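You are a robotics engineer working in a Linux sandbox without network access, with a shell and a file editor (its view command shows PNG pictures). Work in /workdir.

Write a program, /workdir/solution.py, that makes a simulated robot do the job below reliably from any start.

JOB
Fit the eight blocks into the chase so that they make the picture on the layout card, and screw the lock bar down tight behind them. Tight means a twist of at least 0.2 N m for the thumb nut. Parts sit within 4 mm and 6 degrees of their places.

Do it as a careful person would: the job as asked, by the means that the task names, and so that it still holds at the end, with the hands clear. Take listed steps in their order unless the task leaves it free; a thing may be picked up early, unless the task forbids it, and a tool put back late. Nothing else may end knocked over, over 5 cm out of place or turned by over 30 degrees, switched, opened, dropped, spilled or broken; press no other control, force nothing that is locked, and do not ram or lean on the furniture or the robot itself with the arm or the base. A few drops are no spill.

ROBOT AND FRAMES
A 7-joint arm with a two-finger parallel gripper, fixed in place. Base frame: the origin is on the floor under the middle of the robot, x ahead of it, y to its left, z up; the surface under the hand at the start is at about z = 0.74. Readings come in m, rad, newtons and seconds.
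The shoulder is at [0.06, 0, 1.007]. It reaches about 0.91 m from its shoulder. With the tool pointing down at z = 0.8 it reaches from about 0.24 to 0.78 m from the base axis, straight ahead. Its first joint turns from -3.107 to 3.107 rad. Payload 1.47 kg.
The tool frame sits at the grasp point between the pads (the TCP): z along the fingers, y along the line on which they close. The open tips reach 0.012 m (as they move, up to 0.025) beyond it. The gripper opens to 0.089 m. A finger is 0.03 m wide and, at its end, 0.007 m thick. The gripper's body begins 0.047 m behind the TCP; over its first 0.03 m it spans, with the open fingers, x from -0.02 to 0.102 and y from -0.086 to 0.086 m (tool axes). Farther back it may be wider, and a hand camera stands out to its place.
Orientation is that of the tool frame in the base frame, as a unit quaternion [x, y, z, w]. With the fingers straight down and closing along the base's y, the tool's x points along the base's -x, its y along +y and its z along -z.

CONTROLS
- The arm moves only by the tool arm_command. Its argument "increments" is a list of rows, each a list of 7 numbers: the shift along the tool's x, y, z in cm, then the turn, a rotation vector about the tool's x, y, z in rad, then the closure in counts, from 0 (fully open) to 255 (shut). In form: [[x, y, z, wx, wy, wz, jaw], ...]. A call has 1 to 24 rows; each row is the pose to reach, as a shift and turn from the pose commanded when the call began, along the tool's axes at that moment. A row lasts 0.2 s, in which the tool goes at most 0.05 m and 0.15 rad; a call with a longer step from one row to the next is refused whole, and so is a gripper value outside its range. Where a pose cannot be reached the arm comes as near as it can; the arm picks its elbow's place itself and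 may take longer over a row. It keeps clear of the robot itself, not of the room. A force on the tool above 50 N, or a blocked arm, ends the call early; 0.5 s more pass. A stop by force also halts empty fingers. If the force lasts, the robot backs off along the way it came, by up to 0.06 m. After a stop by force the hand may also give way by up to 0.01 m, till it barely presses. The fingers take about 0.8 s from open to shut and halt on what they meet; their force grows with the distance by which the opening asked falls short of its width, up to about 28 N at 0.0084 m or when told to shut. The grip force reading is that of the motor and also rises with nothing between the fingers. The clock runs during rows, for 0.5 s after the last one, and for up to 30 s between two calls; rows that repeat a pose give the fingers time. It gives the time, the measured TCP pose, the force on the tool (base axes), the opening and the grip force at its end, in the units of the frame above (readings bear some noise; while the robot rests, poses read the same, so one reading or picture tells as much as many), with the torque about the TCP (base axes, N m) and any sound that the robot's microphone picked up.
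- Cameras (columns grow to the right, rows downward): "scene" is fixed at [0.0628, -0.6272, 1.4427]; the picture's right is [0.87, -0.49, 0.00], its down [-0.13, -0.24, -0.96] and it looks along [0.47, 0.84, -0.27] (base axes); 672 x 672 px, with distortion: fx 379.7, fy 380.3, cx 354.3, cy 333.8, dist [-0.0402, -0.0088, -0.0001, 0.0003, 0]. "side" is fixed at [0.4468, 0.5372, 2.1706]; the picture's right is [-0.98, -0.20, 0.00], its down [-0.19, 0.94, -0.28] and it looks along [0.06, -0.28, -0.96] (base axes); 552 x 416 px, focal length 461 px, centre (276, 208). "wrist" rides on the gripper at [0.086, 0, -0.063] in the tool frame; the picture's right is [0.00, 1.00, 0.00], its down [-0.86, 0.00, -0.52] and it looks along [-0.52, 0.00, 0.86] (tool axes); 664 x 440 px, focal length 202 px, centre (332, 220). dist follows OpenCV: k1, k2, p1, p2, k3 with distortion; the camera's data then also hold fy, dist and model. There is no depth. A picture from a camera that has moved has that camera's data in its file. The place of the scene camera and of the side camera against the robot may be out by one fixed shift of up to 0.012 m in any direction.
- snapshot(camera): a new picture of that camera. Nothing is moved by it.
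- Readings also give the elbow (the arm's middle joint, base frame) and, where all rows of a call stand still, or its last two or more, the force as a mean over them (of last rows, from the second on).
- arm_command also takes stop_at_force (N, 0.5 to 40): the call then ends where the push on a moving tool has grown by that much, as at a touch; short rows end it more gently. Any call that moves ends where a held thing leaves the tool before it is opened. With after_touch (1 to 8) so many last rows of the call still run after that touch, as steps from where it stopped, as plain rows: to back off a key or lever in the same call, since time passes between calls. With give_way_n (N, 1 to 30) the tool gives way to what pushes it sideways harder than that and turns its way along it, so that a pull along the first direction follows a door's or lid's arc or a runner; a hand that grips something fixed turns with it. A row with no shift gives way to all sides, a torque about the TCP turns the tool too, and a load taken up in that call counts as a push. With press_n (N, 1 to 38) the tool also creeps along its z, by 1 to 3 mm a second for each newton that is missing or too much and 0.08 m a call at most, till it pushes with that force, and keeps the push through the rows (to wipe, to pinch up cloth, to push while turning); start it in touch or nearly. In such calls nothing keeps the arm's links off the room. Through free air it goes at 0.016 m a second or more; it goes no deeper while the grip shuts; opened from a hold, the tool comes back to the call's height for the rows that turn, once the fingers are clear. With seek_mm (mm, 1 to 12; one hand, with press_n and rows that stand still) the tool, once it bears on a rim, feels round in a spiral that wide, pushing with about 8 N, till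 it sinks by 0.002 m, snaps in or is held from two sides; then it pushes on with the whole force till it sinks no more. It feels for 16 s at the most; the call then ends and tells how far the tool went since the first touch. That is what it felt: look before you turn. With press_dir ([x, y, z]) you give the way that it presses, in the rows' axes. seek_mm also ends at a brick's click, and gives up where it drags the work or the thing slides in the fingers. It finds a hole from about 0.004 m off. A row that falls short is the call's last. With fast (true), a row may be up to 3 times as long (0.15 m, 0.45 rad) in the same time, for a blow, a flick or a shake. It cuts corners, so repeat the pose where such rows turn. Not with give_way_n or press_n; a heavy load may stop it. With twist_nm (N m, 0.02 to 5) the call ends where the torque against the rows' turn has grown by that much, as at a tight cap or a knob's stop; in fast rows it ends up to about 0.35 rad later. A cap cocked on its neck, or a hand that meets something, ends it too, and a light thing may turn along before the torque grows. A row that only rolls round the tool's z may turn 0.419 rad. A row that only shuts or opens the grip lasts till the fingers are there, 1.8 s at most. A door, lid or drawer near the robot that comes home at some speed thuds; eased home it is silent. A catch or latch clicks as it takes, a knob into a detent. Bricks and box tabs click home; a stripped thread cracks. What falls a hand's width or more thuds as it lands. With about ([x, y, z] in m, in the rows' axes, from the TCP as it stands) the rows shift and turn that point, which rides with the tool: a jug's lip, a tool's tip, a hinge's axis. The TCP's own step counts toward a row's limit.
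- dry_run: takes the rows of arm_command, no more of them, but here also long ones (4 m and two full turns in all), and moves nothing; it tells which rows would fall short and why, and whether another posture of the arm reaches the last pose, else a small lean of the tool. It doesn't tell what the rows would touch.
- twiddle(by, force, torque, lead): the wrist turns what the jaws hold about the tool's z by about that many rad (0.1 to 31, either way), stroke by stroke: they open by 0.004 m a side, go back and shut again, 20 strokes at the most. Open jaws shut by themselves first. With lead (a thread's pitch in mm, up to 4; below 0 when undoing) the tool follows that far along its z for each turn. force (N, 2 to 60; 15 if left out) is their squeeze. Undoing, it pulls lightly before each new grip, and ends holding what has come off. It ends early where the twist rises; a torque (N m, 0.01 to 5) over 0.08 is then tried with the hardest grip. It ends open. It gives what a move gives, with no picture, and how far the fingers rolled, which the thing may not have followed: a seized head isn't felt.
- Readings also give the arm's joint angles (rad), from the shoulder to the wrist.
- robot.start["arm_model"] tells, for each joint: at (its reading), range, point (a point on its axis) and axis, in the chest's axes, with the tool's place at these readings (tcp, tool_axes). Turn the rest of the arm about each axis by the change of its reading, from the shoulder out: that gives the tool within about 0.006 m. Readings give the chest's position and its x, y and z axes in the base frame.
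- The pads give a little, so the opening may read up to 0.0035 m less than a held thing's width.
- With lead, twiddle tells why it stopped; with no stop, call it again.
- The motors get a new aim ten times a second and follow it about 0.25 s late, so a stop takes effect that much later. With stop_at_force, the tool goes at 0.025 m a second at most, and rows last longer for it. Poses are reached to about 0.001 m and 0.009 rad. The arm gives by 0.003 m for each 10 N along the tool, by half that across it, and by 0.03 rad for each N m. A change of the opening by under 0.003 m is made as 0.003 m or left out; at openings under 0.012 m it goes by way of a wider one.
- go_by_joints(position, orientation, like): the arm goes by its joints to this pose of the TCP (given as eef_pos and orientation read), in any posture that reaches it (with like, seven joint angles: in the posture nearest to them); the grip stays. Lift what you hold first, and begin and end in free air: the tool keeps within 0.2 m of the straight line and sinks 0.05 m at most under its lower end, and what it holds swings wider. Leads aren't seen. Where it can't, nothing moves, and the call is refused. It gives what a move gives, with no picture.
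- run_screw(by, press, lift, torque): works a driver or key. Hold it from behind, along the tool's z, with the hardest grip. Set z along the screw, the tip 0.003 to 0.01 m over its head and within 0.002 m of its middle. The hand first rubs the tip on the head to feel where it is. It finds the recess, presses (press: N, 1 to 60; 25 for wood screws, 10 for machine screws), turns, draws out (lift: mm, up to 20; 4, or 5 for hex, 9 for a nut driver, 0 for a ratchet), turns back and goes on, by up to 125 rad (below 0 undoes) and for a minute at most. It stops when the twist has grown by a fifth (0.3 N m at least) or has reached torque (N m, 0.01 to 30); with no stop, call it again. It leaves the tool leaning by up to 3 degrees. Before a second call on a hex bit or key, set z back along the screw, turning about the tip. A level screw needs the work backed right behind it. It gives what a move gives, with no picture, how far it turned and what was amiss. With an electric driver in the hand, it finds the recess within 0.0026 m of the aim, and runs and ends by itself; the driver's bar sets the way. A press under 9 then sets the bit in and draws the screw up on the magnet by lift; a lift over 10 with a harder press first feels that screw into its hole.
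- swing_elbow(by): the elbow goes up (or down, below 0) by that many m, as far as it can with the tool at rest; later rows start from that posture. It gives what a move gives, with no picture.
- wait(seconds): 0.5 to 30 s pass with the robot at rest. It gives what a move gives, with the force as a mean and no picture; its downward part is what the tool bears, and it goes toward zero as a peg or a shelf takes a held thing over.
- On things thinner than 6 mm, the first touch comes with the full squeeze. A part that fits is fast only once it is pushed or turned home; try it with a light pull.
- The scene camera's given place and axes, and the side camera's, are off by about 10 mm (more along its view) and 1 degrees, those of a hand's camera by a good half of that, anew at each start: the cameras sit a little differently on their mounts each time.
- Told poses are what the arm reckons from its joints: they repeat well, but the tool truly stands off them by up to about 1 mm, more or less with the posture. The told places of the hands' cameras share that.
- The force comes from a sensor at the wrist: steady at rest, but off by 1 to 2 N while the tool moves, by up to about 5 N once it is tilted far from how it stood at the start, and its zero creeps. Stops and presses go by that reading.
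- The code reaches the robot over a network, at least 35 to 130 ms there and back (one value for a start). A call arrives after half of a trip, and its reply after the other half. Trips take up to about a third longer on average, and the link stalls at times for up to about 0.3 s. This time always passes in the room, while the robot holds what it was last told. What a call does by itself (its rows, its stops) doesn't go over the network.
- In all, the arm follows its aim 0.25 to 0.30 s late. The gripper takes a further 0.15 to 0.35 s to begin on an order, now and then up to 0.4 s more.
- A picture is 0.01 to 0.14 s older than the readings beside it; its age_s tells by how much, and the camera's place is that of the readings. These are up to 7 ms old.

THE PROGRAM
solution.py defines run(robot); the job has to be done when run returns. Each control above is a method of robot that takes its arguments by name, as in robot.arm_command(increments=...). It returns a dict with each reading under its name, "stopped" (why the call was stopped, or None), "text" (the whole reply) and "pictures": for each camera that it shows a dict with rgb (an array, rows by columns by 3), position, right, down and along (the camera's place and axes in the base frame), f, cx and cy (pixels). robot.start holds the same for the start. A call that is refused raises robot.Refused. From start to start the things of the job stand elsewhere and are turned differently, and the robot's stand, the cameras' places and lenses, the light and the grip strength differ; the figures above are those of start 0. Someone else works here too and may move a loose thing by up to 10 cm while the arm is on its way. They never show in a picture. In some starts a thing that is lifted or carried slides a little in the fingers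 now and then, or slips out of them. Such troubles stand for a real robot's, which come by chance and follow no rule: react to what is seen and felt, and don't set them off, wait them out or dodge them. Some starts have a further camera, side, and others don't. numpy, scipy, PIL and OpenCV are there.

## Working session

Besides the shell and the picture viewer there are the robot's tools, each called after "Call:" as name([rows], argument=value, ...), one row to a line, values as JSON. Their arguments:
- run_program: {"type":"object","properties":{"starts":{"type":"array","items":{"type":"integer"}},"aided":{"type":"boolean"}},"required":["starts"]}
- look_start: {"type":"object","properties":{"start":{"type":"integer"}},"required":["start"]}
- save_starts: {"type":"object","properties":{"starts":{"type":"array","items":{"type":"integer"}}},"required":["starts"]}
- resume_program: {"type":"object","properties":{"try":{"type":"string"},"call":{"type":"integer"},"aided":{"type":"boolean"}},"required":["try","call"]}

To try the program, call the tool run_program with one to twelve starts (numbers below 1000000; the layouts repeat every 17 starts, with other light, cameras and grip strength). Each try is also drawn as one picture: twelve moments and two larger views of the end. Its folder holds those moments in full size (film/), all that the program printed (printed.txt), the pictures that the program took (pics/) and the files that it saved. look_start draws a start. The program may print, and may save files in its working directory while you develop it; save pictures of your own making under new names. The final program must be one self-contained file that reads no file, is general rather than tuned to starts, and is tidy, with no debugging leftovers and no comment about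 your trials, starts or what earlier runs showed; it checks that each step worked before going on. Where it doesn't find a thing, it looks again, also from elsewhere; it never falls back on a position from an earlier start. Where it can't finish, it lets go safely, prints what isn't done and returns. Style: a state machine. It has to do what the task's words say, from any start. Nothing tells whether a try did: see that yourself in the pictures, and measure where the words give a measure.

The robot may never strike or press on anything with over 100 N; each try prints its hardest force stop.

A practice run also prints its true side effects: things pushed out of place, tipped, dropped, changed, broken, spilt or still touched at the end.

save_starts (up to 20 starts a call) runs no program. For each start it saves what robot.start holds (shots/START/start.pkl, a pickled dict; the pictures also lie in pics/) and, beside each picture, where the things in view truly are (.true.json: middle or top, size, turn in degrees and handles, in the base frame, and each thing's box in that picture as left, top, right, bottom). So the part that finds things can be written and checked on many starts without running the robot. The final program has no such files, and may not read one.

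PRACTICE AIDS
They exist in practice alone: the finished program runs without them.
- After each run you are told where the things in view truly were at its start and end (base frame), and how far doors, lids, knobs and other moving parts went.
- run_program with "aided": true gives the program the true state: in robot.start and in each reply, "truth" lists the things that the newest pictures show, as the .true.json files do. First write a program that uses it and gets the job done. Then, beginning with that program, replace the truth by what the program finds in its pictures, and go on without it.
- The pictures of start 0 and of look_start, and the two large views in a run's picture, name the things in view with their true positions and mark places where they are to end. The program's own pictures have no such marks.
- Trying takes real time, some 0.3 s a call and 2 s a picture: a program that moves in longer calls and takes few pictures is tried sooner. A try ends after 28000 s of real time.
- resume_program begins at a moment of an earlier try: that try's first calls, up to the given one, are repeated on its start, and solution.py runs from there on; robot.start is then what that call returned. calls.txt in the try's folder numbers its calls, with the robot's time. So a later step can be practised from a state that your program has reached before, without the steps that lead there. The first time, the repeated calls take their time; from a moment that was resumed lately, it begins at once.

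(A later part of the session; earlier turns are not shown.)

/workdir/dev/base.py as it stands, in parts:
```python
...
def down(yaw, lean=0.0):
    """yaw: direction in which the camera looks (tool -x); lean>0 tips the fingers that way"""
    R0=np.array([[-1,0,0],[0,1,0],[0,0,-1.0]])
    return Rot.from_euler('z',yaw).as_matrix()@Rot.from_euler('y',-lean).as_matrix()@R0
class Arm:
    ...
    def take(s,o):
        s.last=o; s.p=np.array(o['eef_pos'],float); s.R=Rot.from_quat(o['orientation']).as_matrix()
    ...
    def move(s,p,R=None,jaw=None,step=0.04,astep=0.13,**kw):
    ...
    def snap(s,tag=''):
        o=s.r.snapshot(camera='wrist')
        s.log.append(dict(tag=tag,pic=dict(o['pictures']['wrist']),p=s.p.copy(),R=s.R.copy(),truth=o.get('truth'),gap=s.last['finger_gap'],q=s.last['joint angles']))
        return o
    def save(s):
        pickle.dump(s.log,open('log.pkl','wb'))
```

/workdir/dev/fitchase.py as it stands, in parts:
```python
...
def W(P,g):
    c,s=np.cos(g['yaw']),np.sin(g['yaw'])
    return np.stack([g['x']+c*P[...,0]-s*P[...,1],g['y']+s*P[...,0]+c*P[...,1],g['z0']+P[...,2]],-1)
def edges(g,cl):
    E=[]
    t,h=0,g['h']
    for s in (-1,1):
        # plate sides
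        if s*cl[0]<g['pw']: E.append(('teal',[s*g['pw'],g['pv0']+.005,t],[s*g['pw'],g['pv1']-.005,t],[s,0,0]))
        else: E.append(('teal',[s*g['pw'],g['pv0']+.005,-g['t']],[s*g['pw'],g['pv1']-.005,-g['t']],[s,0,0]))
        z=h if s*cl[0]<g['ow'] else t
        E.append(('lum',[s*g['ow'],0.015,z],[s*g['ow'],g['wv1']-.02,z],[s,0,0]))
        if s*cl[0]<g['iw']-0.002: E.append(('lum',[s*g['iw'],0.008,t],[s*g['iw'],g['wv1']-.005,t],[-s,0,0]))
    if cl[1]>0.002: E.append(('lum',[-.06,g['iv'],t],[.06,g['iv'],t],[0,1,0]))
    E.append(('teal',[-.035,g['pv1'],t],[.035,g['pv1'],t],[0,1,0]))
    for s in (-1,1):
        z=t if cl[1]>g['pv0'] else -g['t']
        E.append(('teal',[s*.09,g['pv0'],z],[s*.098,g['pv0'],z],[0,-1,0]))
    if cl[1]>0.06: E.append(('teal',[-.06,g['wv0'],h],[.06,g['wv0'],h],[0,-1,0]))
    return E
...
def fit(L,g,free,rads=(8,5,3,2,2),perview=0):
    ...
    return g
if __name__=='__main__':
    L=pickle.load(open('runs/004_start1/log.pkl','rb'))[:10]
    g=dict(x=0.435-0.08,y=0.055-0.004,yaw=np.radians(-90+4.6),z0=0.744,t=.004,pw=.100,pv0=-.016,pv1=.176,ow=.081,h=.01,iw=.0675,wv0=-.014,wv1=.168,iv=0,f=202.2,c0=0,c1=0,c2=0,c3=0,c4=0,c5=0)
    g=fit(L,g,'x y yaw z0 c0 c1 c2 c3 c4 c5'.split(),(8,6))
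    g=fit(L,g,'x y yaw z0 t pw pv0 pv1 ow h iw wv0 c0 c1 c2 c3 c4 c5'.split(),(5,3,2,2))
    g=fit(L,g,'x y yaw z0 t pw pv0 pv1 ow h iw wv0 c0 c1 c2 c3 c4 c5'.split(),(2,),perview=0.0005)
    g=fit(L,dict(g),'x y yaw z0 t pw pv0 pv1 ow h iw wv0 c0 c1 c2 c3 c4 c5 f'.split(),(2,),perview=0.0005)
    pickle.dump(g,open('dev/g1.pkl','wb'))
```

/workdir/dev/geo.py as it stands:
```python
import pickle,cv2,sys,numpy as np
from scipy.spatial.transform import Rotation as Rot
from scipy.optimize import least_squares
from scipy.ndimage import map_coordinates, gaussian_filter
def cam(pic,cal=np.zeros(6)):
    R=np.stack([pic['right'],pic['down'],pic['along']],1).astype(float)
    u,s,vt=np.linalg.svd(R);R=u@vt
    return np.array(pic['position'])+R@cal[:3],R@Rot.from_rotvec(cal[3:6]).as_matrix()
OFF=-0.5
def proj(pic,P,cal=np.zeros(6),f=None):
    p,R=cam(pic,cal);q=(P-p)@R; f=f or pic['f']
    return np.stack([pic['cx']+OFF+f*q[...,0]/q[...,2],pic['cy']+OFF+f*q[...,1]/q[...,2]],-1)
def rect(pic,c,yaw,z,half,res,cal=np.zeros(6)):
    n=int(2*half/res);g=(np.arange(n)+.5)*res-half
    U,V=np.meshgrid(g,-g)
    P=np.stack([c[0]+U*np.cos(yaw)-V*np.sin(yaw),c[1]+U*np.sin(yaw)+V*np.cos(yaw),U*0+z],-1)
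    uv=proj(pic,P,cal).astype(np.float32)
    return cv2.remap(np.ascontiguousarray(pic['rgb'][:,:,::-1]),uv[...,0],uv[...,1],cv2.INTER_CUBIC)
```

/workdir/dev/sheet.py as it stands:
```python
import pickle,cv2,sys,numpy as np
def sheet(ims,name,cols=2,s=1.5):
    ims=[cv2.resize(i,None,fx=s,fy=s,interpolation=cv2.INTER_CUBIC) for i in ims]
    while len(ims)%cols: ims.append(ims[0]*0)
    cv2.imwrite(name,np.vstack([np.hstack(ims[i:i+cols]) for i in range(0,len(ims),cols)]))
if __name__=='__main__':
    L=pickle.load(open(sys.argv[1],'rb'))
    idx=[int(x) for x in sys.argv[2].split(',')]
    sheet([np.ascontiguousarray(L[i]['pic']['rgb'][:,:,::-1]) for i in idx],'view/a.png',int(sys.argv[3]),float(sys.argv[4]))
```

View /workdir/view/a.png

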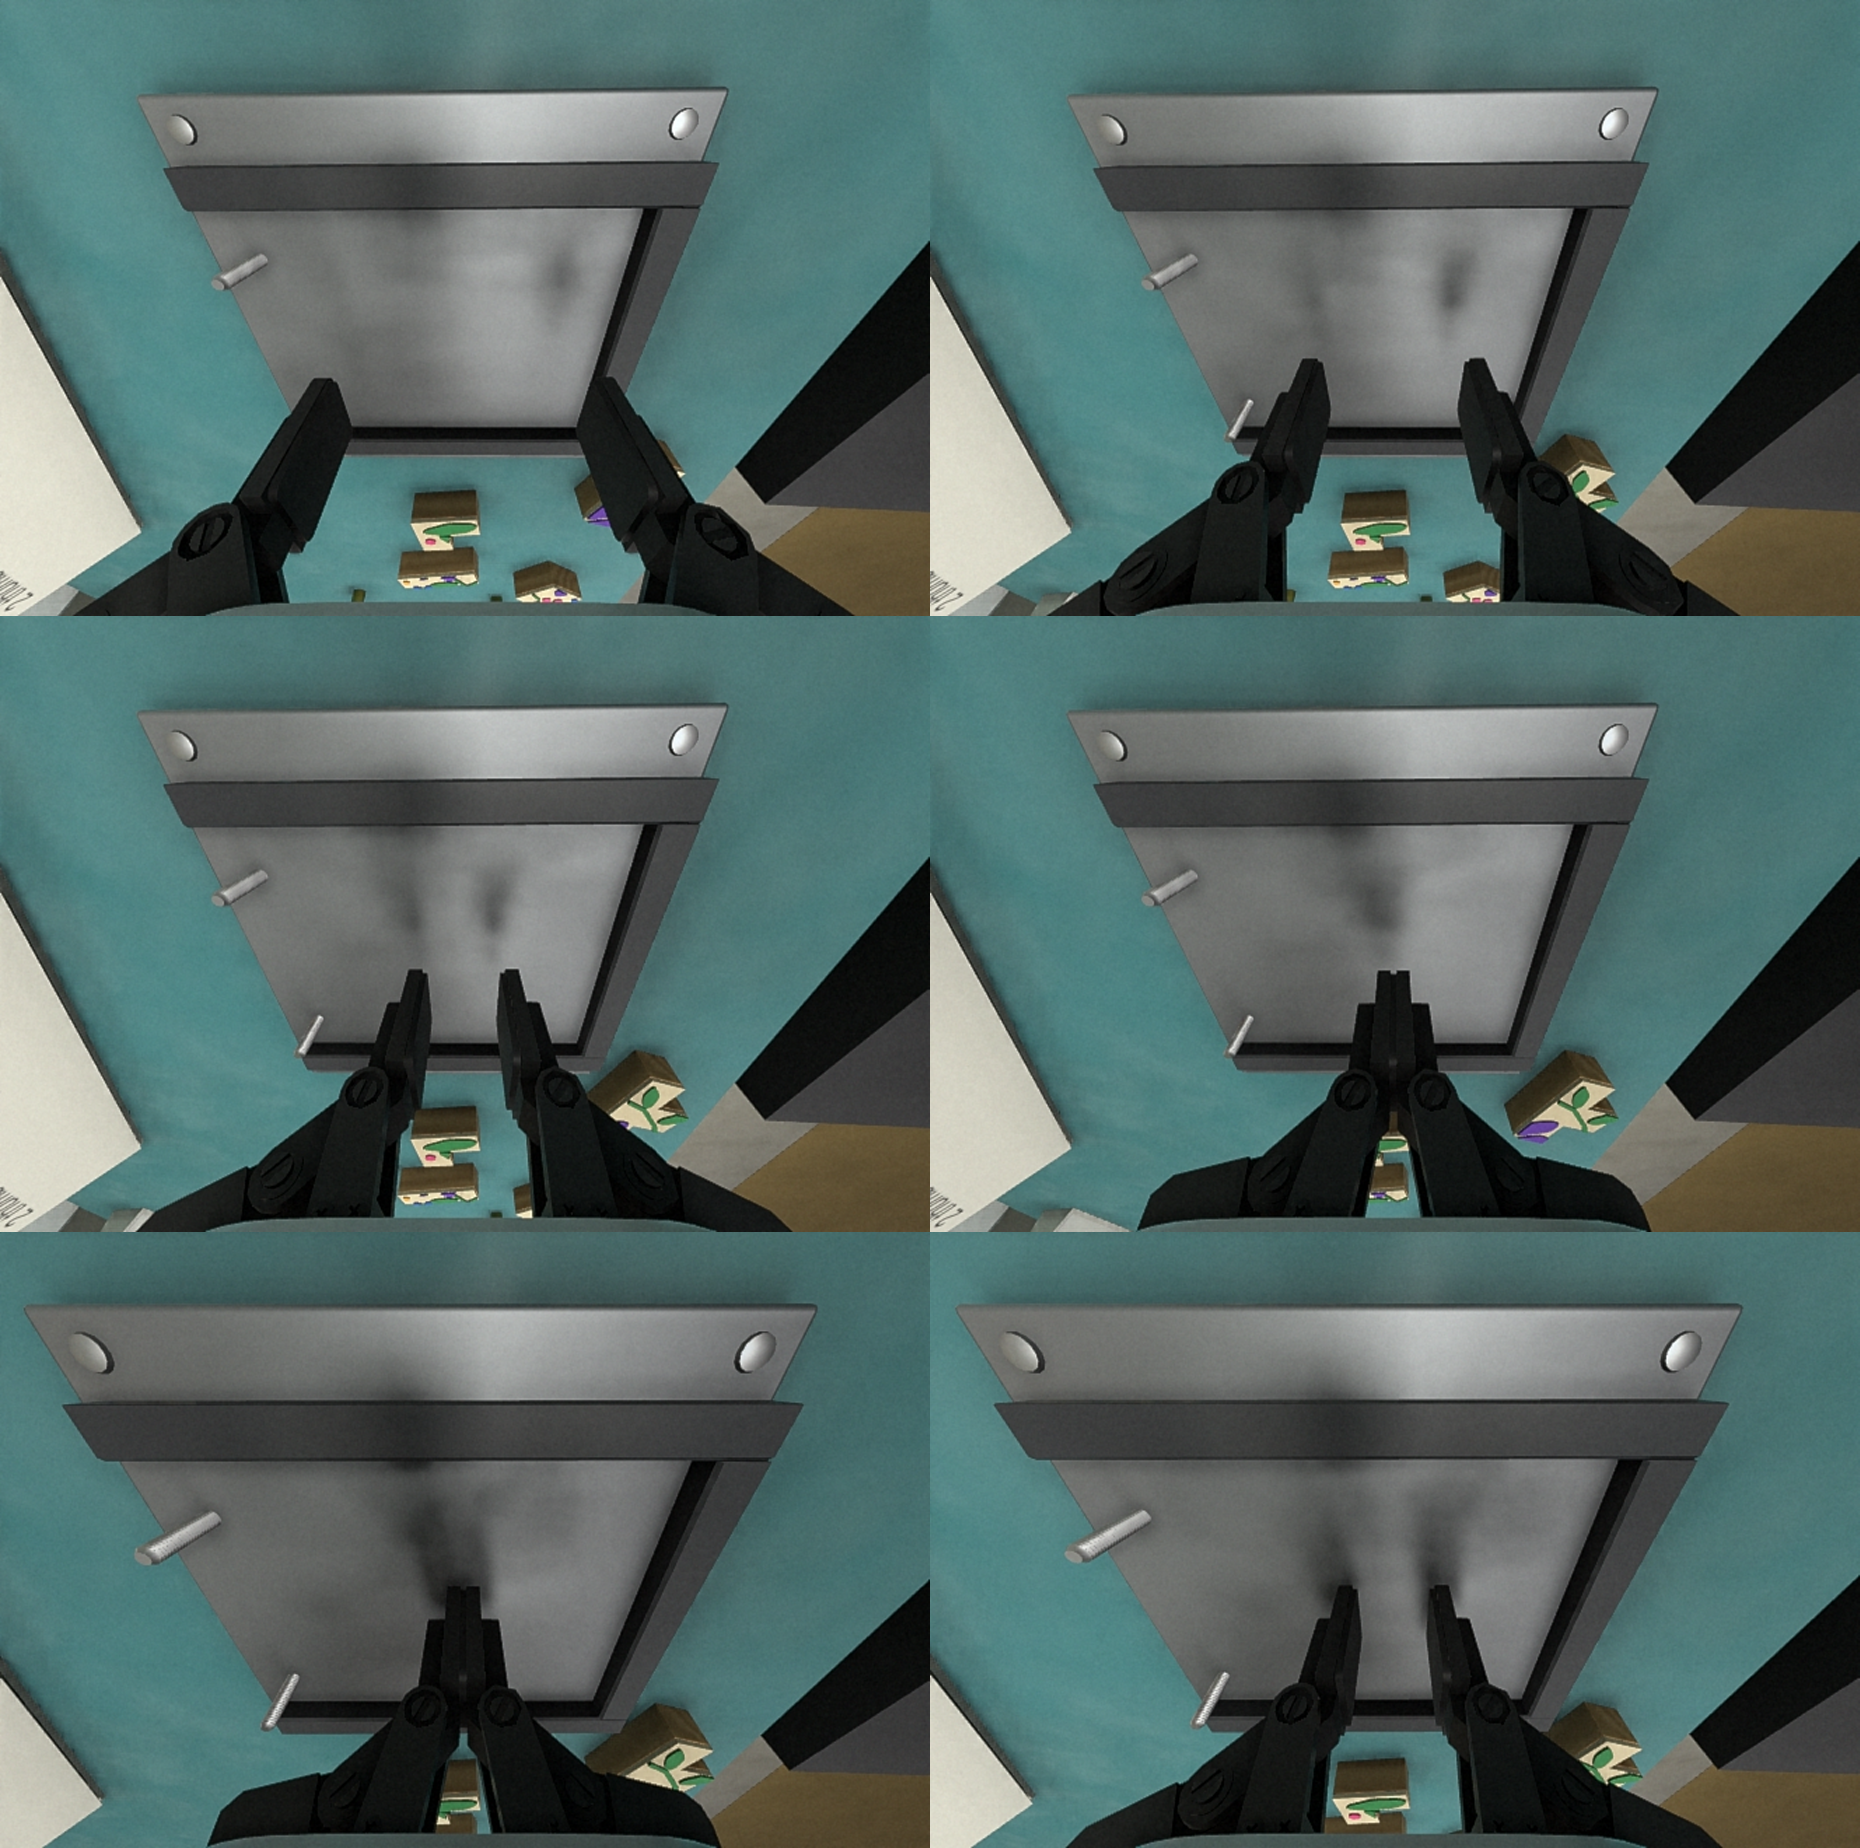

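```bash
cd /workdir; python3 - <<'E'
s=open('dev/fitchase.py').read()
s=s.replace("def edges(g,cl):","def edges(g,cl,g0=None):\n    g0=g0 or g")
s=s.replace("s*cl[0]<g['pw']","s*cl[0]<0.098").replace("s*cl[0]<g['ow']","s*cl[0]<0.079").replace("s*cl[0]<g['iw']-0.002","s*cl[0]<0.062").replace("cl[1]>g['pv0']","cl[1]>-0.016")
s=s.replace("    E.append(('teal',[-.035,g['pv1'],t],[.035,g['pv1'],t],[0,1,0]))","    z=t if cl[1]<0.17 else -g['t']\n    E.append(('teal',[-.035,g['pv1'],z],[.035,g['pv1'],z],[0,1,0]))")
s=s[:s.index("if __name__")]+'''
if __name__=='__main__':
    L=pickle.load(open('runs/005_start1/log.pkl','rb'))[:15]+pickle.load(open('runs/004_start1/log.pkl','rb'))[:10]
    g=dict(x=0.3555,y=0.052,yaw=-1.494,z0=0.75,t=.01,pw=.098,pv0=-.016,pv1=.172,ow=.079,h=.01,iw=.066,wv0=-.014,wv1=.165,iv=0,f=202.2,c0=0,c1=0,c2=0,c3=0,c4=0,c5=0)
    g=fit(L,g,'x y yaw c0 c1 c2 c3 c4 c5'.split(),(8,6))
    g=fit(L,g,'x y yaw z0 t pw pv0 pv1 ow h iw wv0 c0 c1 c2 c3 c4 c5'.split(),(5,3,2,2))
    g=fit(L,g,'x y yaw z0 t pw pv0 pv1 ow h iw wv0 c0 c1 c2 c3 c4 c5'.split(),(2,),perview=0.0005)
    pickle.dump(g,open('dev/g1.pkl','wb'))
'''
open('dev/fitchase.py','w').write(s)
E
time python3 dev/fitchase.py | tail -82
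```

```text
5 7851 0.1586316614726302 0.3118754295554699
3 7854 0.1600273134049683 0.30255672875869827
2 7853 0.16002302209589297 0.30013951705827646
2 7853 0.1600363332054792 0.30015945085387136
x 356.44±0.02; y 52.18±0.01; yaw -1495.57±0.15; z0 749.82±0.03; t 5.09±0.83; pw 99.32±0.02; pv0 -15.48±0.04; pv1 173.05±0.04; ow 79.25±0.02; h 10.08±0.03; iw 65.75±0.01; wv0 -13.46±0.02; c0 1.09±0.02; c1 -1.69±0.03; c2 2.07±0.03; c3 -3.03±0.11; c4 -4.47±0.11; c5 4.77±0.13
[ 0.06  0.16 -0.21 -0.23 -0.1   0.17 -0.31 -0.15  0.08]
[-0.05  0.02  0.01 -0.08 -0.01  0.06  0.04 -0.19 -0.09 -0.36]
[-0.06 -0.08  0.05 -0.03  0.03  0.    0.04  0.03 -0.09]
[-0.58 -0.24  0.01  0.2   0.02 -0.19 -0.2   0.05]
[-0.1   0.01  0.1  -0.36 -0.08  0.2  -0.11 -0.42  0.48  0.11]
[ 0.51 -0.12 -0.24  0.58 -0.07 -0.4   0.35 -0.03  0.17]
[-0.36 -0.49  0.93  0.04 -0.26 -0.02]
[-0.22 -0.11  0.15 -0.07  0.09 -0.09 -0.07  0.02 -0.05  0.11]
[ 0.15 -0.11  0.17  0.22 -0.01  0.   -0.18  0.49  0.31  0.33]
[ 0.05  0.05  0.03 -0.09 -0.04  0.03 -0.04 -0.44  0.29]
[-0.02  0.29  0.1  -0.42 -0.11  0.   -0.15 -0.01  0.08]
[-0.31 -0.22  0.15  0.12  0.13 -0.09 -0.12 -0.27  0.1   0.19]
[0.2  0.28 0.35 0.08 0.02 0.11 0.19 0.26 0.13]
[ 0.09 -0.18  0.34  0.12  0.25 -0.04]
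[ 0.3   0.23  0.36 -0.37  0.26  0.04  0.6   0.35  0.08]
[-0.13 -0.01 -0.09 -0.08  0.07 -0.05 -0.1  -0.64 -0.12]
[-0.08 -0.16  0.13  0.15  0.17 -0.1  -0.54 -0.19]
[ 0.51  0.07 -0.08  0.21 -0.08  0.11 -0.02]
[ 0.66  0.26 -0.31 -0.25 -0.55  0.53 -0.82  0.04 -0.37]
[ 0.12  0.22  0.07 -0.12 -0.09 -0.39  0.45  0.31 -0.57 -0.47]
[ 0.38  0.19  0.07  1.13  0.51 -0.91  0.57  0.68 -0.28 -0.6 ]
[ 0.28  0.08  0.31 -0.01 -0.1  -0.82  0.08  0.45 -0.15]
[-0.42 -0.46  0.19  0.16  0.24 -0.07  0.28  0.18 -0.14 -0.39]
[-0.25  0.4   0.13 -0.05  0.37  0.66  0.24 -0.31]
[-0.72 -0.8  -0.09  0.55  0.37 -0.16  0.01  0.51 -0.08]
2 7928 0.09941255473319965 0.1890568444844143
x 356.42±0.07; y 52.19±0.07; yaw -1495.84±0.75; z0 749.84±0.23; t 5.07±1.19; pw 99.41±0.07; pv0 -15.50±0.04; pv1 173.24±0.13; ow 79.39±0.06; h 10.02±0.03; iw 65.83±0.05; wv0 -13.50±0.03; c0 1.15±0.06; c1 -1.83±0.12; c2 1.83±0.21; c3 -4.03±0.17; c4 -4.76±0.40; c5 4.55±0.67
[[ 0.19 -0.19 -0.06]
 [ 0.06 -0.04  0.1 ]
 [-0.04  0.01  0.  ]
 [-0.02 -0.26 -0.05]
 [ 0.17 -0.11  0.32]
 [ 0.18 -0.21  0.25]
 [ 0.03 -0.56  0.11]
 [ 0.07  0.16  0.06]
 [ 0.2   0.08 -0.04]
 [ 0.09 -0.    0.08]
 [ 0.06 -0.03  0.02]
 [ 0.14  0.25  0.13]
 [-0.04  0.09 -0.13]
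 [-0.16  0.22 -0.02]
 [-0.09 -0.03  0.04]
 [-0.03 -0.03  0.02]
 [ 0.17  0.12 -0.09]
 [-0.02 -0.05 -0.1 ]
 [ 0.24 -0.27  0.04]
 [-0.36 -0.05 -0.14]
 [-0.52  0.01 -0.3 ]
 [-0.12  0.04  0.06]
 [-0.3   0.16 -0.  ]
 [-0.42  0.06 -0.21]
 [-0.15  0.27 -0.03]]
[-0.09  0.06 -0.07 -0.1   0.1  -0.01 -0.02 -0.   -0.18]
[-0.    0.07  0.   -0.04  0.08 -0.    0.03 -0.16 -0.1  -0.31]
[-0.01 -0.01  0.   -0.05  0.05  0.    0.02 -0.01 -0.04]
[-0.04 -0.11  0.22 -0.03  0.05 -0.14 -0.25 -0.01]
[-0.01  0.11  0.07 -0.17  0.19  0.03  0.01 -0.03  0.38  0.  ]
[-0.02  0.11  0.01  0.29  0.05  0.06  0.25 -0.13  0.06]
[ 0.17  0.18  0.18  0.   -0.04 -0.05]
[-0.08  0.08 -0.   -0.09  0.08 -0.04  0.   -0.09 -0.09  0.03]
[ 0.12 -0.06  0.12  0.12 -0.07  0.08  0.05  0.21  0.12  0.06]
[ 0.03  0.08  0.04 -0.01  0.06 -0.02  0.15 -0.14  0.11]
[-0.06  0.29  0.13 -0.21 -0.21  0.07 -0.04 -0.11  0.02]
[-0.14  0.02 -0.06  0.    0.02  0.04  0.03 -0.02  0.05  0.04]
[ 0.1   0.19  0.41 -0.01  0.07  0.01  0.1   0.28  0.03]
[ 0.2  -0.01  0.12  0.03 -0.03  0.01]
[ 0.15  0.03  0.49 -0.45  0.36 -0.02  0.46  0.57  0.09]
[-0.12  0.05 -0.14 -0.08  0.1  -0.06 -0.14 -0.59 -0.01]
[ 0.   -0.01  0.01 -0.03  0.04  0.03  0.03 -0.04]
[ 0.24 -0.18  0.13  0.12 -0.08  0.08 -0.02]
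[ 0.22 -0.19  0.13  0.14 -0.13  0.14 -0.06  0.18 -1.16]
[ 0.04  0.16  0.11 -0.18 -0.07 -0.38 -0.01 -0.04 -0.24 -0.04]
[ 0.19  0.04  0.14  0.09 -0.39 -0.28  0.   -0.15  0.08 -0.16]
[ 0.27  0.06  0.27 -0.16 -0.16 -0.7  -0.03  0.35 -0.14]
[-0.07 -0.1  -0.11  0.01  0.1   0.07 -0.05 -0.01  0.11 -0.06]
[ 0.09  0.14 -0.06  0.1  -0.03  0.05  0.46 -0.04]
[-0.21 -0.15 -0.54  0.21  0.03  0.15 -0.04  0.37 -0.08]
real	0m17.974s
user	0m22.946s
sys	0m0.202s
```

```bash
cd /workdir; cat >> dev/base.py <<'E'

class Kin:
    def __init__(s,start):
        m=start['arm_model']; o=np.array(start['chest position']); A=np.array(start['chest axes']).T
        s.at=np.array(m['at']); s.pts=o+np.array(m['point'])@A.T; s.ax=np.array(m['axis'])@A.T
        s.ax/=np.linalg.norm(s.ax,axis=1)[:,None]
        s.p0=o+A@np.array(m['tcp']); s.R0=Rot.from_matrix(A@np.array(m['tool_axes']).T).as_matrix()
    def fk(s,q):
        Rs=Rot.from_rotvec(s.ax*(np.array(q)-s.at)[:,None]).as_matrix()
        R=np.eye(3);t=np.zeros(3);pts=[];ax=[]
        for i in range(7):
            pts.append(R@s.pts[i]+t);ax.append(R@s.ax[i])
            t=t+R@(s.pts[i]-Rs[i]@s.pts[i]);R=R@Rs[i]
        return R@s.p0+t,R@s.R0,np.array(pts),np.array(ax)
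    def ik(s,p,R):
        a=np.arctan2(p[1],p[0]-0.06); yaw=np.arctan2(-R[1,0],-R[0,0])
        q=np.array([a,0.3,0,1.9,0,np.pi-2.2,(a-yaw)%(2*np.pi)-np.pi])
        for _ in range(40):
            tp,tR,pts,ax=s.fk(q)
            e=np.r_[p-tp,0.3*Rot.from_matrix(R@tR.T).as_rotvec()]
            if np.abs(e).max()<1e-5: break
            J=np.vstack([np.cross(ax,tp-pts).T,0.3*ax.T]);J[:,2]=0
            d=J.T@np.linalg.solve(J@J.T+1e-5*np.eye(6),e)
            q=q+d*min(1,0.4/np.abs(d).max())
        else: return None
        q[6]=(q[6]+np.pi)%(2*np.pi)-np.pi
        return q
def gbj(a,k,p,R):
    q=k.ik(np.array(p),R); t0=a.last['clock']
    o=a.r.go_by_joints(position=[float(x) for x in p],orientation=[float(x) for x in Rot.from_matrix(R).as_quat()],like=[float(x) for x in q]); a.take(o)
    print('gbj',np.round(p,4),'err',np.round((a.p-p)*1000,2),np.round(np.degrees(Rot.from_matrix(R.T@a.R).as_rotvec()),2),'dq',np.round(np.array(o['joint angles'])-q,3),'dt',round(o['clock']-t0,1),o['stopped'])
    return o
E
cat > dev/e3.py <<'E'
def run(robot):
    a=Arm(robot);k=Kin(robot.start)
    T={}
    for t in robot.start['truth']: T[t['name']]=t
    o=gbj(a,k,[.45,.1,.95],down(-1.3)); print(o['text'])
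    def jaw(j):
        a.jaw=j;o=robot.arm_command(increments=[[0,0,0,0,0,0,j]]);a.take(o);print('jaw',j,o['finger_gap'],o['gripper_force'],o['force'],o['stopped'])
    def ring(name,c,yaws,lean=0.3,d=0.03):
        for yaw in yaws:
            f=np.array([np.cos(yaw),np.sin(yaw)])
            gbj(a,k,np.r_[c-f*d,.84],down(yaw)); a.snap(name+' top')
            a.move(np.r_[c+f*0.02,.785],down(yaw,lean)); a.snap(name+' low')
            a.move(np.r_[c+f*0.02,.84],down(yaw))
    def hold(name,c,yaw,z,w,lift=0.04):
        gbj(a,k,np.r_[c,.84],down(yaw))
        jaw(int(max(0,(0.0888-w-0.014)/0.0888*255)))
        a.move(np.r_[c,z],down(yaw),step=0.01); a.snap(name+' open')
        jaw(255); a.snap(name+' shut')
        a.move(np.r_[c,z+lift],down(yaw),step=0.01); o=a.snap(name+' held'); print([t for t in o['truth'] if t['name']==name])
        a.move(np.r_[c,z+0.006],down(yaw),step=0.01)
        o=a.move(np.r_[c,z-0.004],down(yaw),step=0.002,stop_at_force=3); print(o['stopped'])
        jaw(int(max(0,(0.0888-w-0.014)/0.0888*255)))
        a.move(np.r_[c,.84],down(yaw)); jaw(0)
    def safe(c,yaw):
        q7=(np.arctan2(c[1],c[0]-.06)-yaw)%(2*np.pi)-np.pi
        return yaw if abs(q7)<2.8 else yaw+np.pi
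    for name,w,z,turn in [('large square block',.052,.774,0),('long block',.078,.769,np.pi/2),('thumb nut',.026,.779,0),('short block',.026,.777,0),('small square block',.026,.777,0),('lock bar',.012,.781,0)]:
        t=T[name]; c=np.array(t['centre'][:2]); yaw=np.radians(t['yaw'])
        if name=='thumb nut': c=np.array([.354,.487]); yaw=-0.6
        if name in('large square block','thumb nut','lock bar','short block'):
            ring(name,c,[safe(c,yaw+0.6),safe(c,yaw+2.0)])
        if name=='lock bar': c=c+np.array([-np.sin(yaw),np.cos(yaw)])*0.0045
        hold(name,c,safe(c,yaw+turn),z,w+(0.02 if name=='lock bar' else 0))
    a.save()
E
cat dev/base.py dev/e3.py > solution.py
```

```text
(no output)
```

Call:
run_program(starts=[1], aided=true)

```text
start 1: the program ran to its end; ended at 157 s after 119 calls; force stops 0; side effects: none; picture: runs/006_start1/film.png
truly, at the start (base frame, m): hook block middle [0.398, -0.296, 0.752], turned 63.0 degrees; large square block middle [0.311, 0.391, 0.752], turned 50.0 degrees; zigzag block middle [0.509, -0.122, 0.752], turned -30.0 degrees; branch block middle [0.29, 0.179, 0.752], turned -107.0 degrees; long block middle [0.431, 0.35, 0.752], turned -164.0 degrees; corner block middle [0.425, 0.246, 0.752], turned 12.0 degrees; short block middle [0.407, -0.167, 0.752], turned 172.0 degrees; small square block middle [0.592, -0.233, 0.752], turned 138.0 degrees; lock bar middle [0.53, -0.41, 0.757], turned 139.0 degrees; thumb nut middle [0.354, 0.487, 0.751], turned 145.0 degrees; thumb nut middle [0.532, 0.48, 0.751], turned 77.0 degrees; layout card middle [0.75, 0.082, 0.873], turned -106.0 degrees
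truly, at the end (base frame, m): hook block middle [0.398, -0.296, 0.752], turned 63.0 degrees; large square block middle [0.311, 0.391, 0.752], turned 50.0 degrees; zigzag block middle [0.509, -0.122, 0.752], turned -30.0 degrees; branch block middle [0.29, 0.179, 0.752], turned -107.0 degrees; long block middle [0.43, 0.35, 0.752], turned -164.0 degrees; corner block middle [0.425, 0.246, 0.752], turned 12.0 degrees; short block middle [0.409, -0.167, 0.752], turned 172.0 degrees; small square block middle [0.593, -0.233, 0.752], turned 138.0 degrees; lock bar middle [0.531, -0.41, 0.757], turned 139.0 degrees; thumb nut middle [0.355, 0.487, 0.751], turned 145.0 degrees; thumb nut middle [0.532, 0.48, 0.751], turned 77.0 degrees; floral fabric bolt middle [0.879, -0.419, 0.765], turned 1.0 degrees
 -0.4077  0.785 ] err mm [ 0.07 -0.31  0.  ] deg [-0.17  0.26  0.01] None F [0.1, 0.0, 0.3] gap 0.0888 t 130.6 q [-0.628, 0.888, -0.079, 1.23, -0.105, 1.276, -0.525] []
move [ 0.5101 -0.4077  0.84  ] err mm [ 0.37 -0.01  1.1 ] deg [-0.24 -0.22 -0.08] None F [-0.2, -0.2, 0.5] gap 0.0888 t 132.1 q [-0.719, 0.592, -0.017, 1.592, 0.007, 0.96, -0.623] []
gbj [ 0.5385 -0.3812  0.84  ] err [ 0.13 -0.08  0.1 ] [ 0.05 -0.25 -0.15] dq [-0.004 -0.     0.005  0.002 -0.009 -0.002  0.004] dt 2.3 None
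move [ 0.5244 -0.4292  0.785 ] err mm [ 0.05 -0.21  0.  ] deg [-0.16  0.38  0.29] None F [0.5, 0.1, 0.3] gap 0.0888 t 135.7 q [-0.545, 0.702, -0.161, 1.641, -0.26, 0.71, -1.752] []
move [ 0.5244 -0.4292  0.84  ] err mm [-0.15  0.59 -1.1 ] deg [ 0.07 -0.09 -0.15] None F [0.2, -0.1, 0.4] gap 0.0888 t 137.9 q [-0.75, 0.679, 0.007, 1.45, -0.009, 1.012, -2.026] []
gbj [ 0.527  -0.4134  0.84  ] err [-0.15 -0.3   0.  ] [ 0.11 -0.04 -0.04] dq [ 0.016  0.001 -0.021  0.001  0.017 -0.001 -0.012] dt 3.9 None
jaw 122 0.0464 0.1 [0.2, 0.1, 0.4] None
move [ 0.527  -0.4134  0.781 ] err mm [-0.25 -0.2  -0.6 ] deg [ 0.11 -0.04 -0.04] None F [0.1, 0.1, 0.7] gap 0.0464 t 145.1 q [-0.707, 0.737, -0.023, 1.536, 0.023, 0.869, -0.024] []
jaw 255 0.012 28.3 [-0.1, -0.1, 0.8] None
move [ 0.527  -0.4134  0.821 ] err mm [-0.15  0.4   1.1 ] deg [-0.36  0.01 -0.04] None F [-0.1, 0.1, -1.0] gap 0.012 t 148.6 q [-0.696, 0.672, -0.031, 1.517, 0.016, 0.953, -0.016] []
[{'name': 'lock bar', 'centre': [0.531, -0.41, 0.799], 'size': [0.128, 0.034, 0.034], 'yaw': 139.0, 'tilt': 0, 'foot_top_z': [0.781, 0.816]}]
move [ 0.527  -0.4134  0.787 ] err mm [ 1.05 -0.7  -0.6 ] deg [ 0.11 -0.04 -0.04] None F [0.1, 0.2, -1.1] gap 0.012 t 150.2 q [-0.702, 0.731, -0.028, 1.525, 0.026, 0.885, -0.024] []
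move [ 0.527  -0.4134  0.777 ] err mm [ 0.25 -0.    3.3 ] deg [ 0.11 -0.04 -0.04] stopped in row 5: the force on the tool changed by as much as was asked; the commanded pose now lies on the row's line, as far along as the tool got F [0.2, -0.1, 0.2] gap 0.012 t 152.0 q [-0.702, 0.738, -0.028, 1.532, 0.026, 0.871, -0.024] []
stopped in row 5: the force on the tool changed by as much as was asked; the commanded pose now lies on the row's line, as far along as the tool got
jaw 122 0.0464 0.1 [0.1, 0.2, 0.6] None
move [ 0.527  -0.4134  0.84  ] err mm [-0.55  1.1  -0.2 ] deg [ 0.11 -0.04 -0.04] None F [0.1, -0.2, 0.2] gap 0.0464 t 154.5 q [-0.698, 0.642, -0.035, 1.51, 0.026, 0.988, -0.024] []
jaw 0 0.0888 0.1 [0.1, 0.2, 0.7] None
```

```bash
cd /workdir; grep -E "^(gbj|jaw 255|\[)" runs/006_start1/printed.txt | cut -c1-170 | head -40; python3 - <<'E'
import pickle,cv2,sys,numpy as np
sys.path.insert(0,'dev')
from sheet import sheet
L=pickle.load(open('runs/006_start1/log.pkl','rb'))
print([(i,l['tag']) for i,l in enumerate(L)])
g=lambda i:np.ascontiguousarray(L[i]['pic']['rgb'][:,:,::-1])
sheet([g(i)[60:340,182:482] for i,l in enumerate(L) if 'low' in l['tag']],'view/a.png',4,1.6)
sheet([g(i)[120:400,182:482] for i,l in enumerate(L) if 'held' in l['tag']],'view/b.png',3,2)
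E
```

```text
gbj [0.45 0.1  0.95] err [-0.1 -0.1 -0.6] [-0.05 -0.25 -0.01] dq [ 0.042 -0.001 -0.038  0.002 -0.012 -0.003  0.01 ] dt 2.1 None
gbj [0.3081 0.3611 0.84  ] err [-0.16 -0.34 -0.3 ] [ 0.    0.   -0.19] dq [-0.049  0.001  0.049 -0.    -0.007 -0.     0.003] dt 5.5 None
gbj [0.3399 0.383  0.84  ] err [-0.02  0.17  0.  ] [0.   0.   0.11] dq [-0.069  0.001  0.07  -0.001 -0.021 -0.     0.016] dt 2.5 None
gbj [0.311 0.391 0.84 ] err [ 0.3 -0.3 -0.2] [ 0.15 -0.06 -0.05] dq [-0.049 -0.001  0.049  0.001 -0.007 -0.     0.003] dt 2.1 None
jaw 255 0.0516 27.8 [-0.1, -0.1, 0.3] None
[{'name': 'large square block', 'centre': [0.311, 0.39, 0.791], 'size': [0.052, 0.052, 0.024], 'yaw': 50.0, 'tilt': 0, 'foot_top_z': [0.78, 0.803]}]
gbj [0.431 0.35  0.84 ] err [0.5 0.3 0.3] [ 0.14  0.18 -0.1 ] dq [-0.051  0.001  0.051 -0.003 -0.014  0.002  0.007] dt 2.2 None
jaw 255 0.0775 27.5 [-0.1, -0.2, 0.4] None
[{'name': 'long block', 'centre': [0.431, 0.351, 0.792], 'size': [0.078, 0.026, 0.024], 'yaw': -164.0, 'tilt': 0, 'foot_top_z': [0.78, 0.804]}]
gbj [0.324 0.487 0.84 ] err [ 0.2  0.4 -0.3] [ 0.23 -0.23 -0.34] dq [-0.011  0.002  0.014 -0.005 -0.014  0.004  0.006] dt 2.1 None
gbj [0.3489 0.4574 0.84  ] err [-0.    0.16  0.  ] [ 0.06 -0.25 -0.13] dq [ 0.006 -0.002 -0.007  0.002  0.003 -0.003 -0.005] dt 6.4 None
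gbj [0.354 0.487 0.84 ] err [ 0.   0.  -0.3] [ 0.    0.   -0.08] dq [-0.024  0.     0.028 -0.001 -0.016 -0.     0.01 ] dt 5.7 None
jaw 255 0.026 28.0 [0.2, 0.0, 0.2] None
[{'name': 'thumb nut', 'centre': [0.354, 0.487, 0.792], 'size': [0.026, 0.026, 0.023], 'yaw': 145.0, 'tilt': 0, 'foot_top_z': [0.78, 0.803]}, {'name': 'thumb nut', 'centr
gbj [ 0.4339 -0.1537  0.84  ] err [0.62 0.77 0.5 ] [ 0.14 -0.09 -0.22] dq [ 0.116  0.003 -0.113 -0.006  0.     0.007 -0.002] dt 3.1 None
gbj [ 0.3984 -0.1382  0.84  ] err [-0.33  0.15 -0.2 ] [-0.09  0.07  0.08] dq [ 0.014 -0.001 -0.016  0.002 -0.003 -0.003  0.004] dt 3.1 None
gbj [ 0.407 -0.167  0.84 ] err [ 0.1 -0.4  0.4] [-0.22  0.13  0.02] dq [-0.05  -0.002  0.051  0.002  0.003 -0.004 -0.002] dt 3.1 None
jaw 255 0.0256 28.0 [0.1, -0.2, 0.3] None
[{'name': 'short block', 'centre': [0.408, -0.167, 0.792], 'size': [0.052, 0.026, 0.024], 'yaw': 172.0, 'tilt': 1, 'foot_top_z': [0.78, 0.804]}]
gbj [ 0.592 -0.233  0.84 ] err [ 0.1 -0.1 -0.3] [-0.08 -0.21  0.09] dq [ 0.013  0.002 -0.014 -0.003  0.009  0.006 -0.004] dt 1.7 None
jaw 255 0.0256 27.5 [0.0, -0.1, 0.6] None
[{'name': 'small square block', 'centre': [0.592, -0.233, 0.792], 'size': [0.026, 0.026, 0.024], 'yaw': 138.0, 'tilt': 0, 'foot_top_z': [0.78, 0.804]}]
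gbj [ 0.5598 -0.4135  0.84  ] err [-0.2  -0.14 -0.3 ] [ 0.22 -0.13  0.14] dq [ 0.002  0.004 -0.005 -0.006  0.007  0.005 -0.002] dt 1.9 None
gbj [ 0.5385 -0.3812  0.84  ] err [ 0.13 -0.08  0.1 ] [ 0.05 -0.25 -0.15] dq [-0.004 -0.     0.005  0.002 -0.009 -0.002  0.004] dt 2.3 None
gbj [ 0.527  -0.4134  0.84  ] err [-0.15 -0.3   0.  ] [ 0.11 -0.04 -0.04] dq [ 0.016  0.001 -0.021  0.001  0.017 -0.001 -0.012] dt 3.9 None
jaw 255 0.012 28.3 [-0.1, -0.1, 0.8] None
[{'name': 'lock bar', 'centre': [0.531, -0.41, 0.799], 'size': [0.128, 0.034, 0.034], 'yaw': 139.0, 'tilt': 0, 'foot_top_z': [0.781, 0.816]}]
[(0, 'large square block top'), (1, 'large square block low'), (2, 'large square block top'), (3, 'large square block low'), (4, 'large square block open'), (5, 'large square block shut'), (6, 'large square block held'), (7, 'long block open'), (8, 'long block shut'), (9, 'long block held'), (10, 'thumb nut top'), (11, 'thumb nut low'), (12, 'thumb nut top'), (13, 'thumb nut low'), (14, 'thumb nut open'), (15, 'thumb nut shut'), (16, 'thumb nut held'), (17, 'short block top'), (18, 'short block low'), (19, 'short block top'), (20, 'short block low'), (21, 'short block open'), (22, 'short block shut'), (23, 'short block held'), (24, 'small square block open'), (25, 'small square block shut'), (26, 'small square block held'), (27, 'lock bar top'), (28, 'lock bar low'), (29, 'lock bar top'), (30, 'lock bar low'), (31, 'lock bar open'), (32, 'lock bar shut'), (33, 'lock bar held')]
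```

View /workdir/view/a.png

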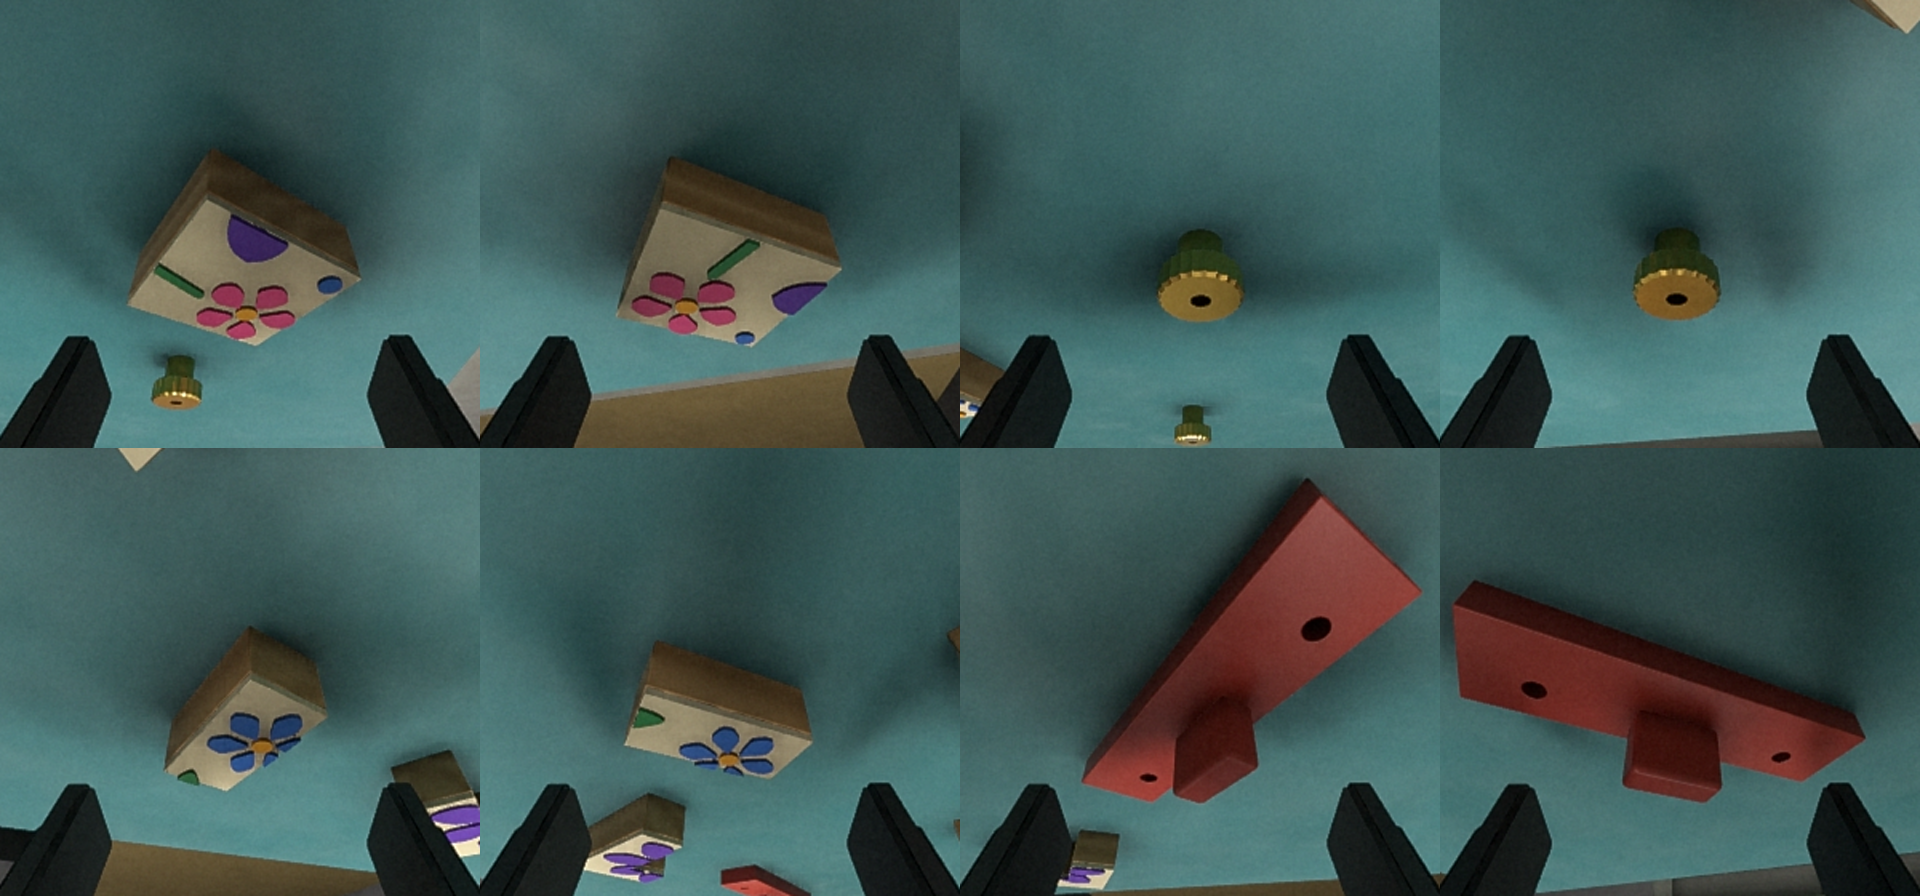

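View /workdir/view/b.png

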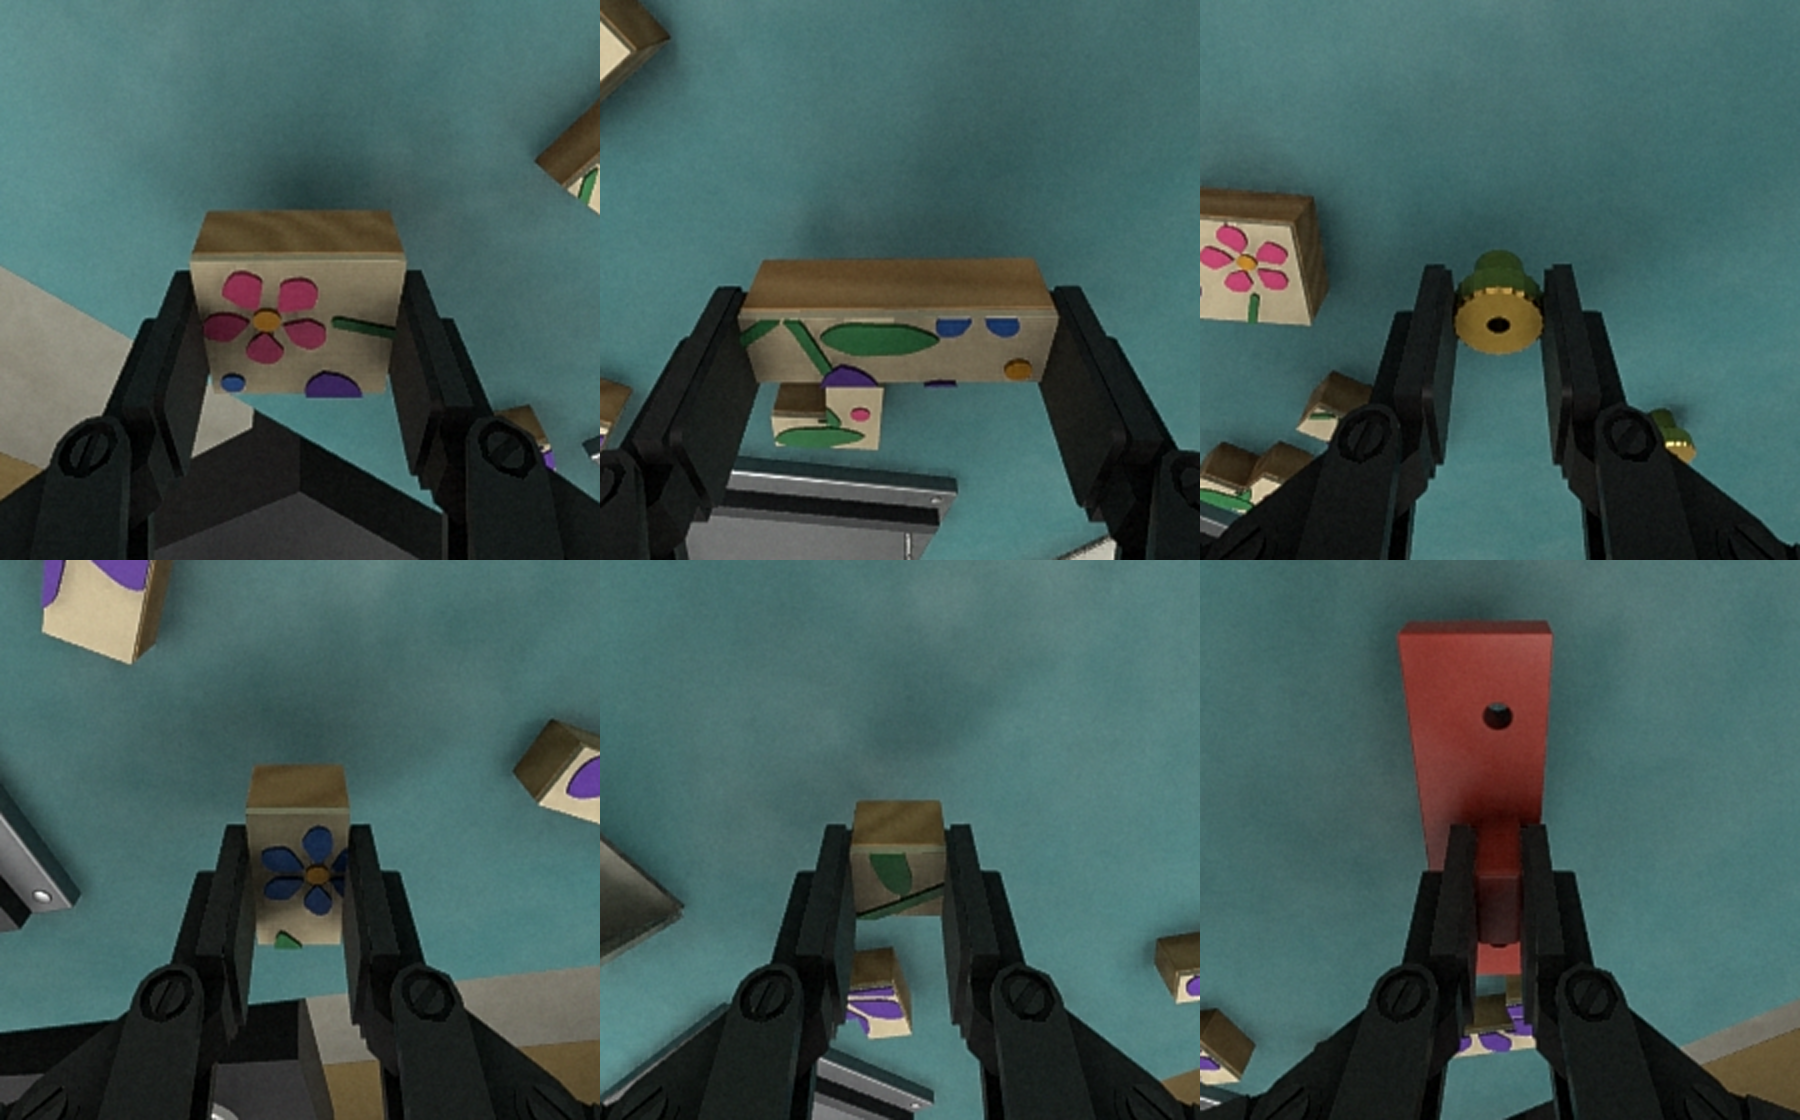

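```bash
cd /workdir; cat > dev/m2.py <<'E'
import sys;sys.path.insert(0,'dev')
from geo import *
from fitchase import W
g=pickle.load(open('dev/g1.pkl','rb'));cal=np.array([g['c%d'%i] for i in range(6)])
L5=pickle.load(open('runs/005_start1/log.pkl','rb'));L4=pickle.load(open('runs/004_start1/log.pkl','rb'));L6=pickle.load(open('runs/006_start1/log.pkl','rb'))
def crop(pic,P,half=30,s=6,curves=()):
    c=np.round(proj(pic,P,cal)).astype(int)
    M=np.float32([[s,0,-(c[0]-half)*s],[0,s,-(c[1]-half)*s]])
    im=cv2.warpAffine(np.ascontiguousarray(pic['rgb'][:,:,::-1]),M,(2*half*s,2*half*s),flags=cv2.INTER_CUBIC)
    for C in curves:
        uv=(proj(pic,np.array(C),cal)-(c-half))*s
        cv2.polylines(im,[np.int32(uv*16)],False,(0,255,255),1,cv2.LINE_AA,4)
    return im
def circ(c,r): 
    a=np.linspace(0,2*np.pi,40);return np.array(c)+r*np.stack([np.cos(a),np.sin(a),0*a],1)
def grid(ims,cols):
    ims=list(ims)
    while len(ims)%cols: ims.append(ims[0]*0)
    return np.vstack([np.hstack(ims[i:i+cols]) for i in range(0,len(ims),cols)])
if __name__=='__main__':
    ims=[]
    for l in [L5[8],L5[7],L5[25],L5[6],L5[13]]:
        for s in(-1,1):
            c=np.array([s*.045,.1525,0])
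            cur=[W(circ(c,.003),g),W(circ(c+[0,0,.024],.002),g),W(circ(c+[0,0,.023],.003),g)]
            ims.append(crop(l['pic'],W(c+[0,0,.012],g),32,6,cur))
    cv2.imwrite('view/a.png',grid(ims,5))
E
python3 dev/m2.py
```

```text
(no output)
```

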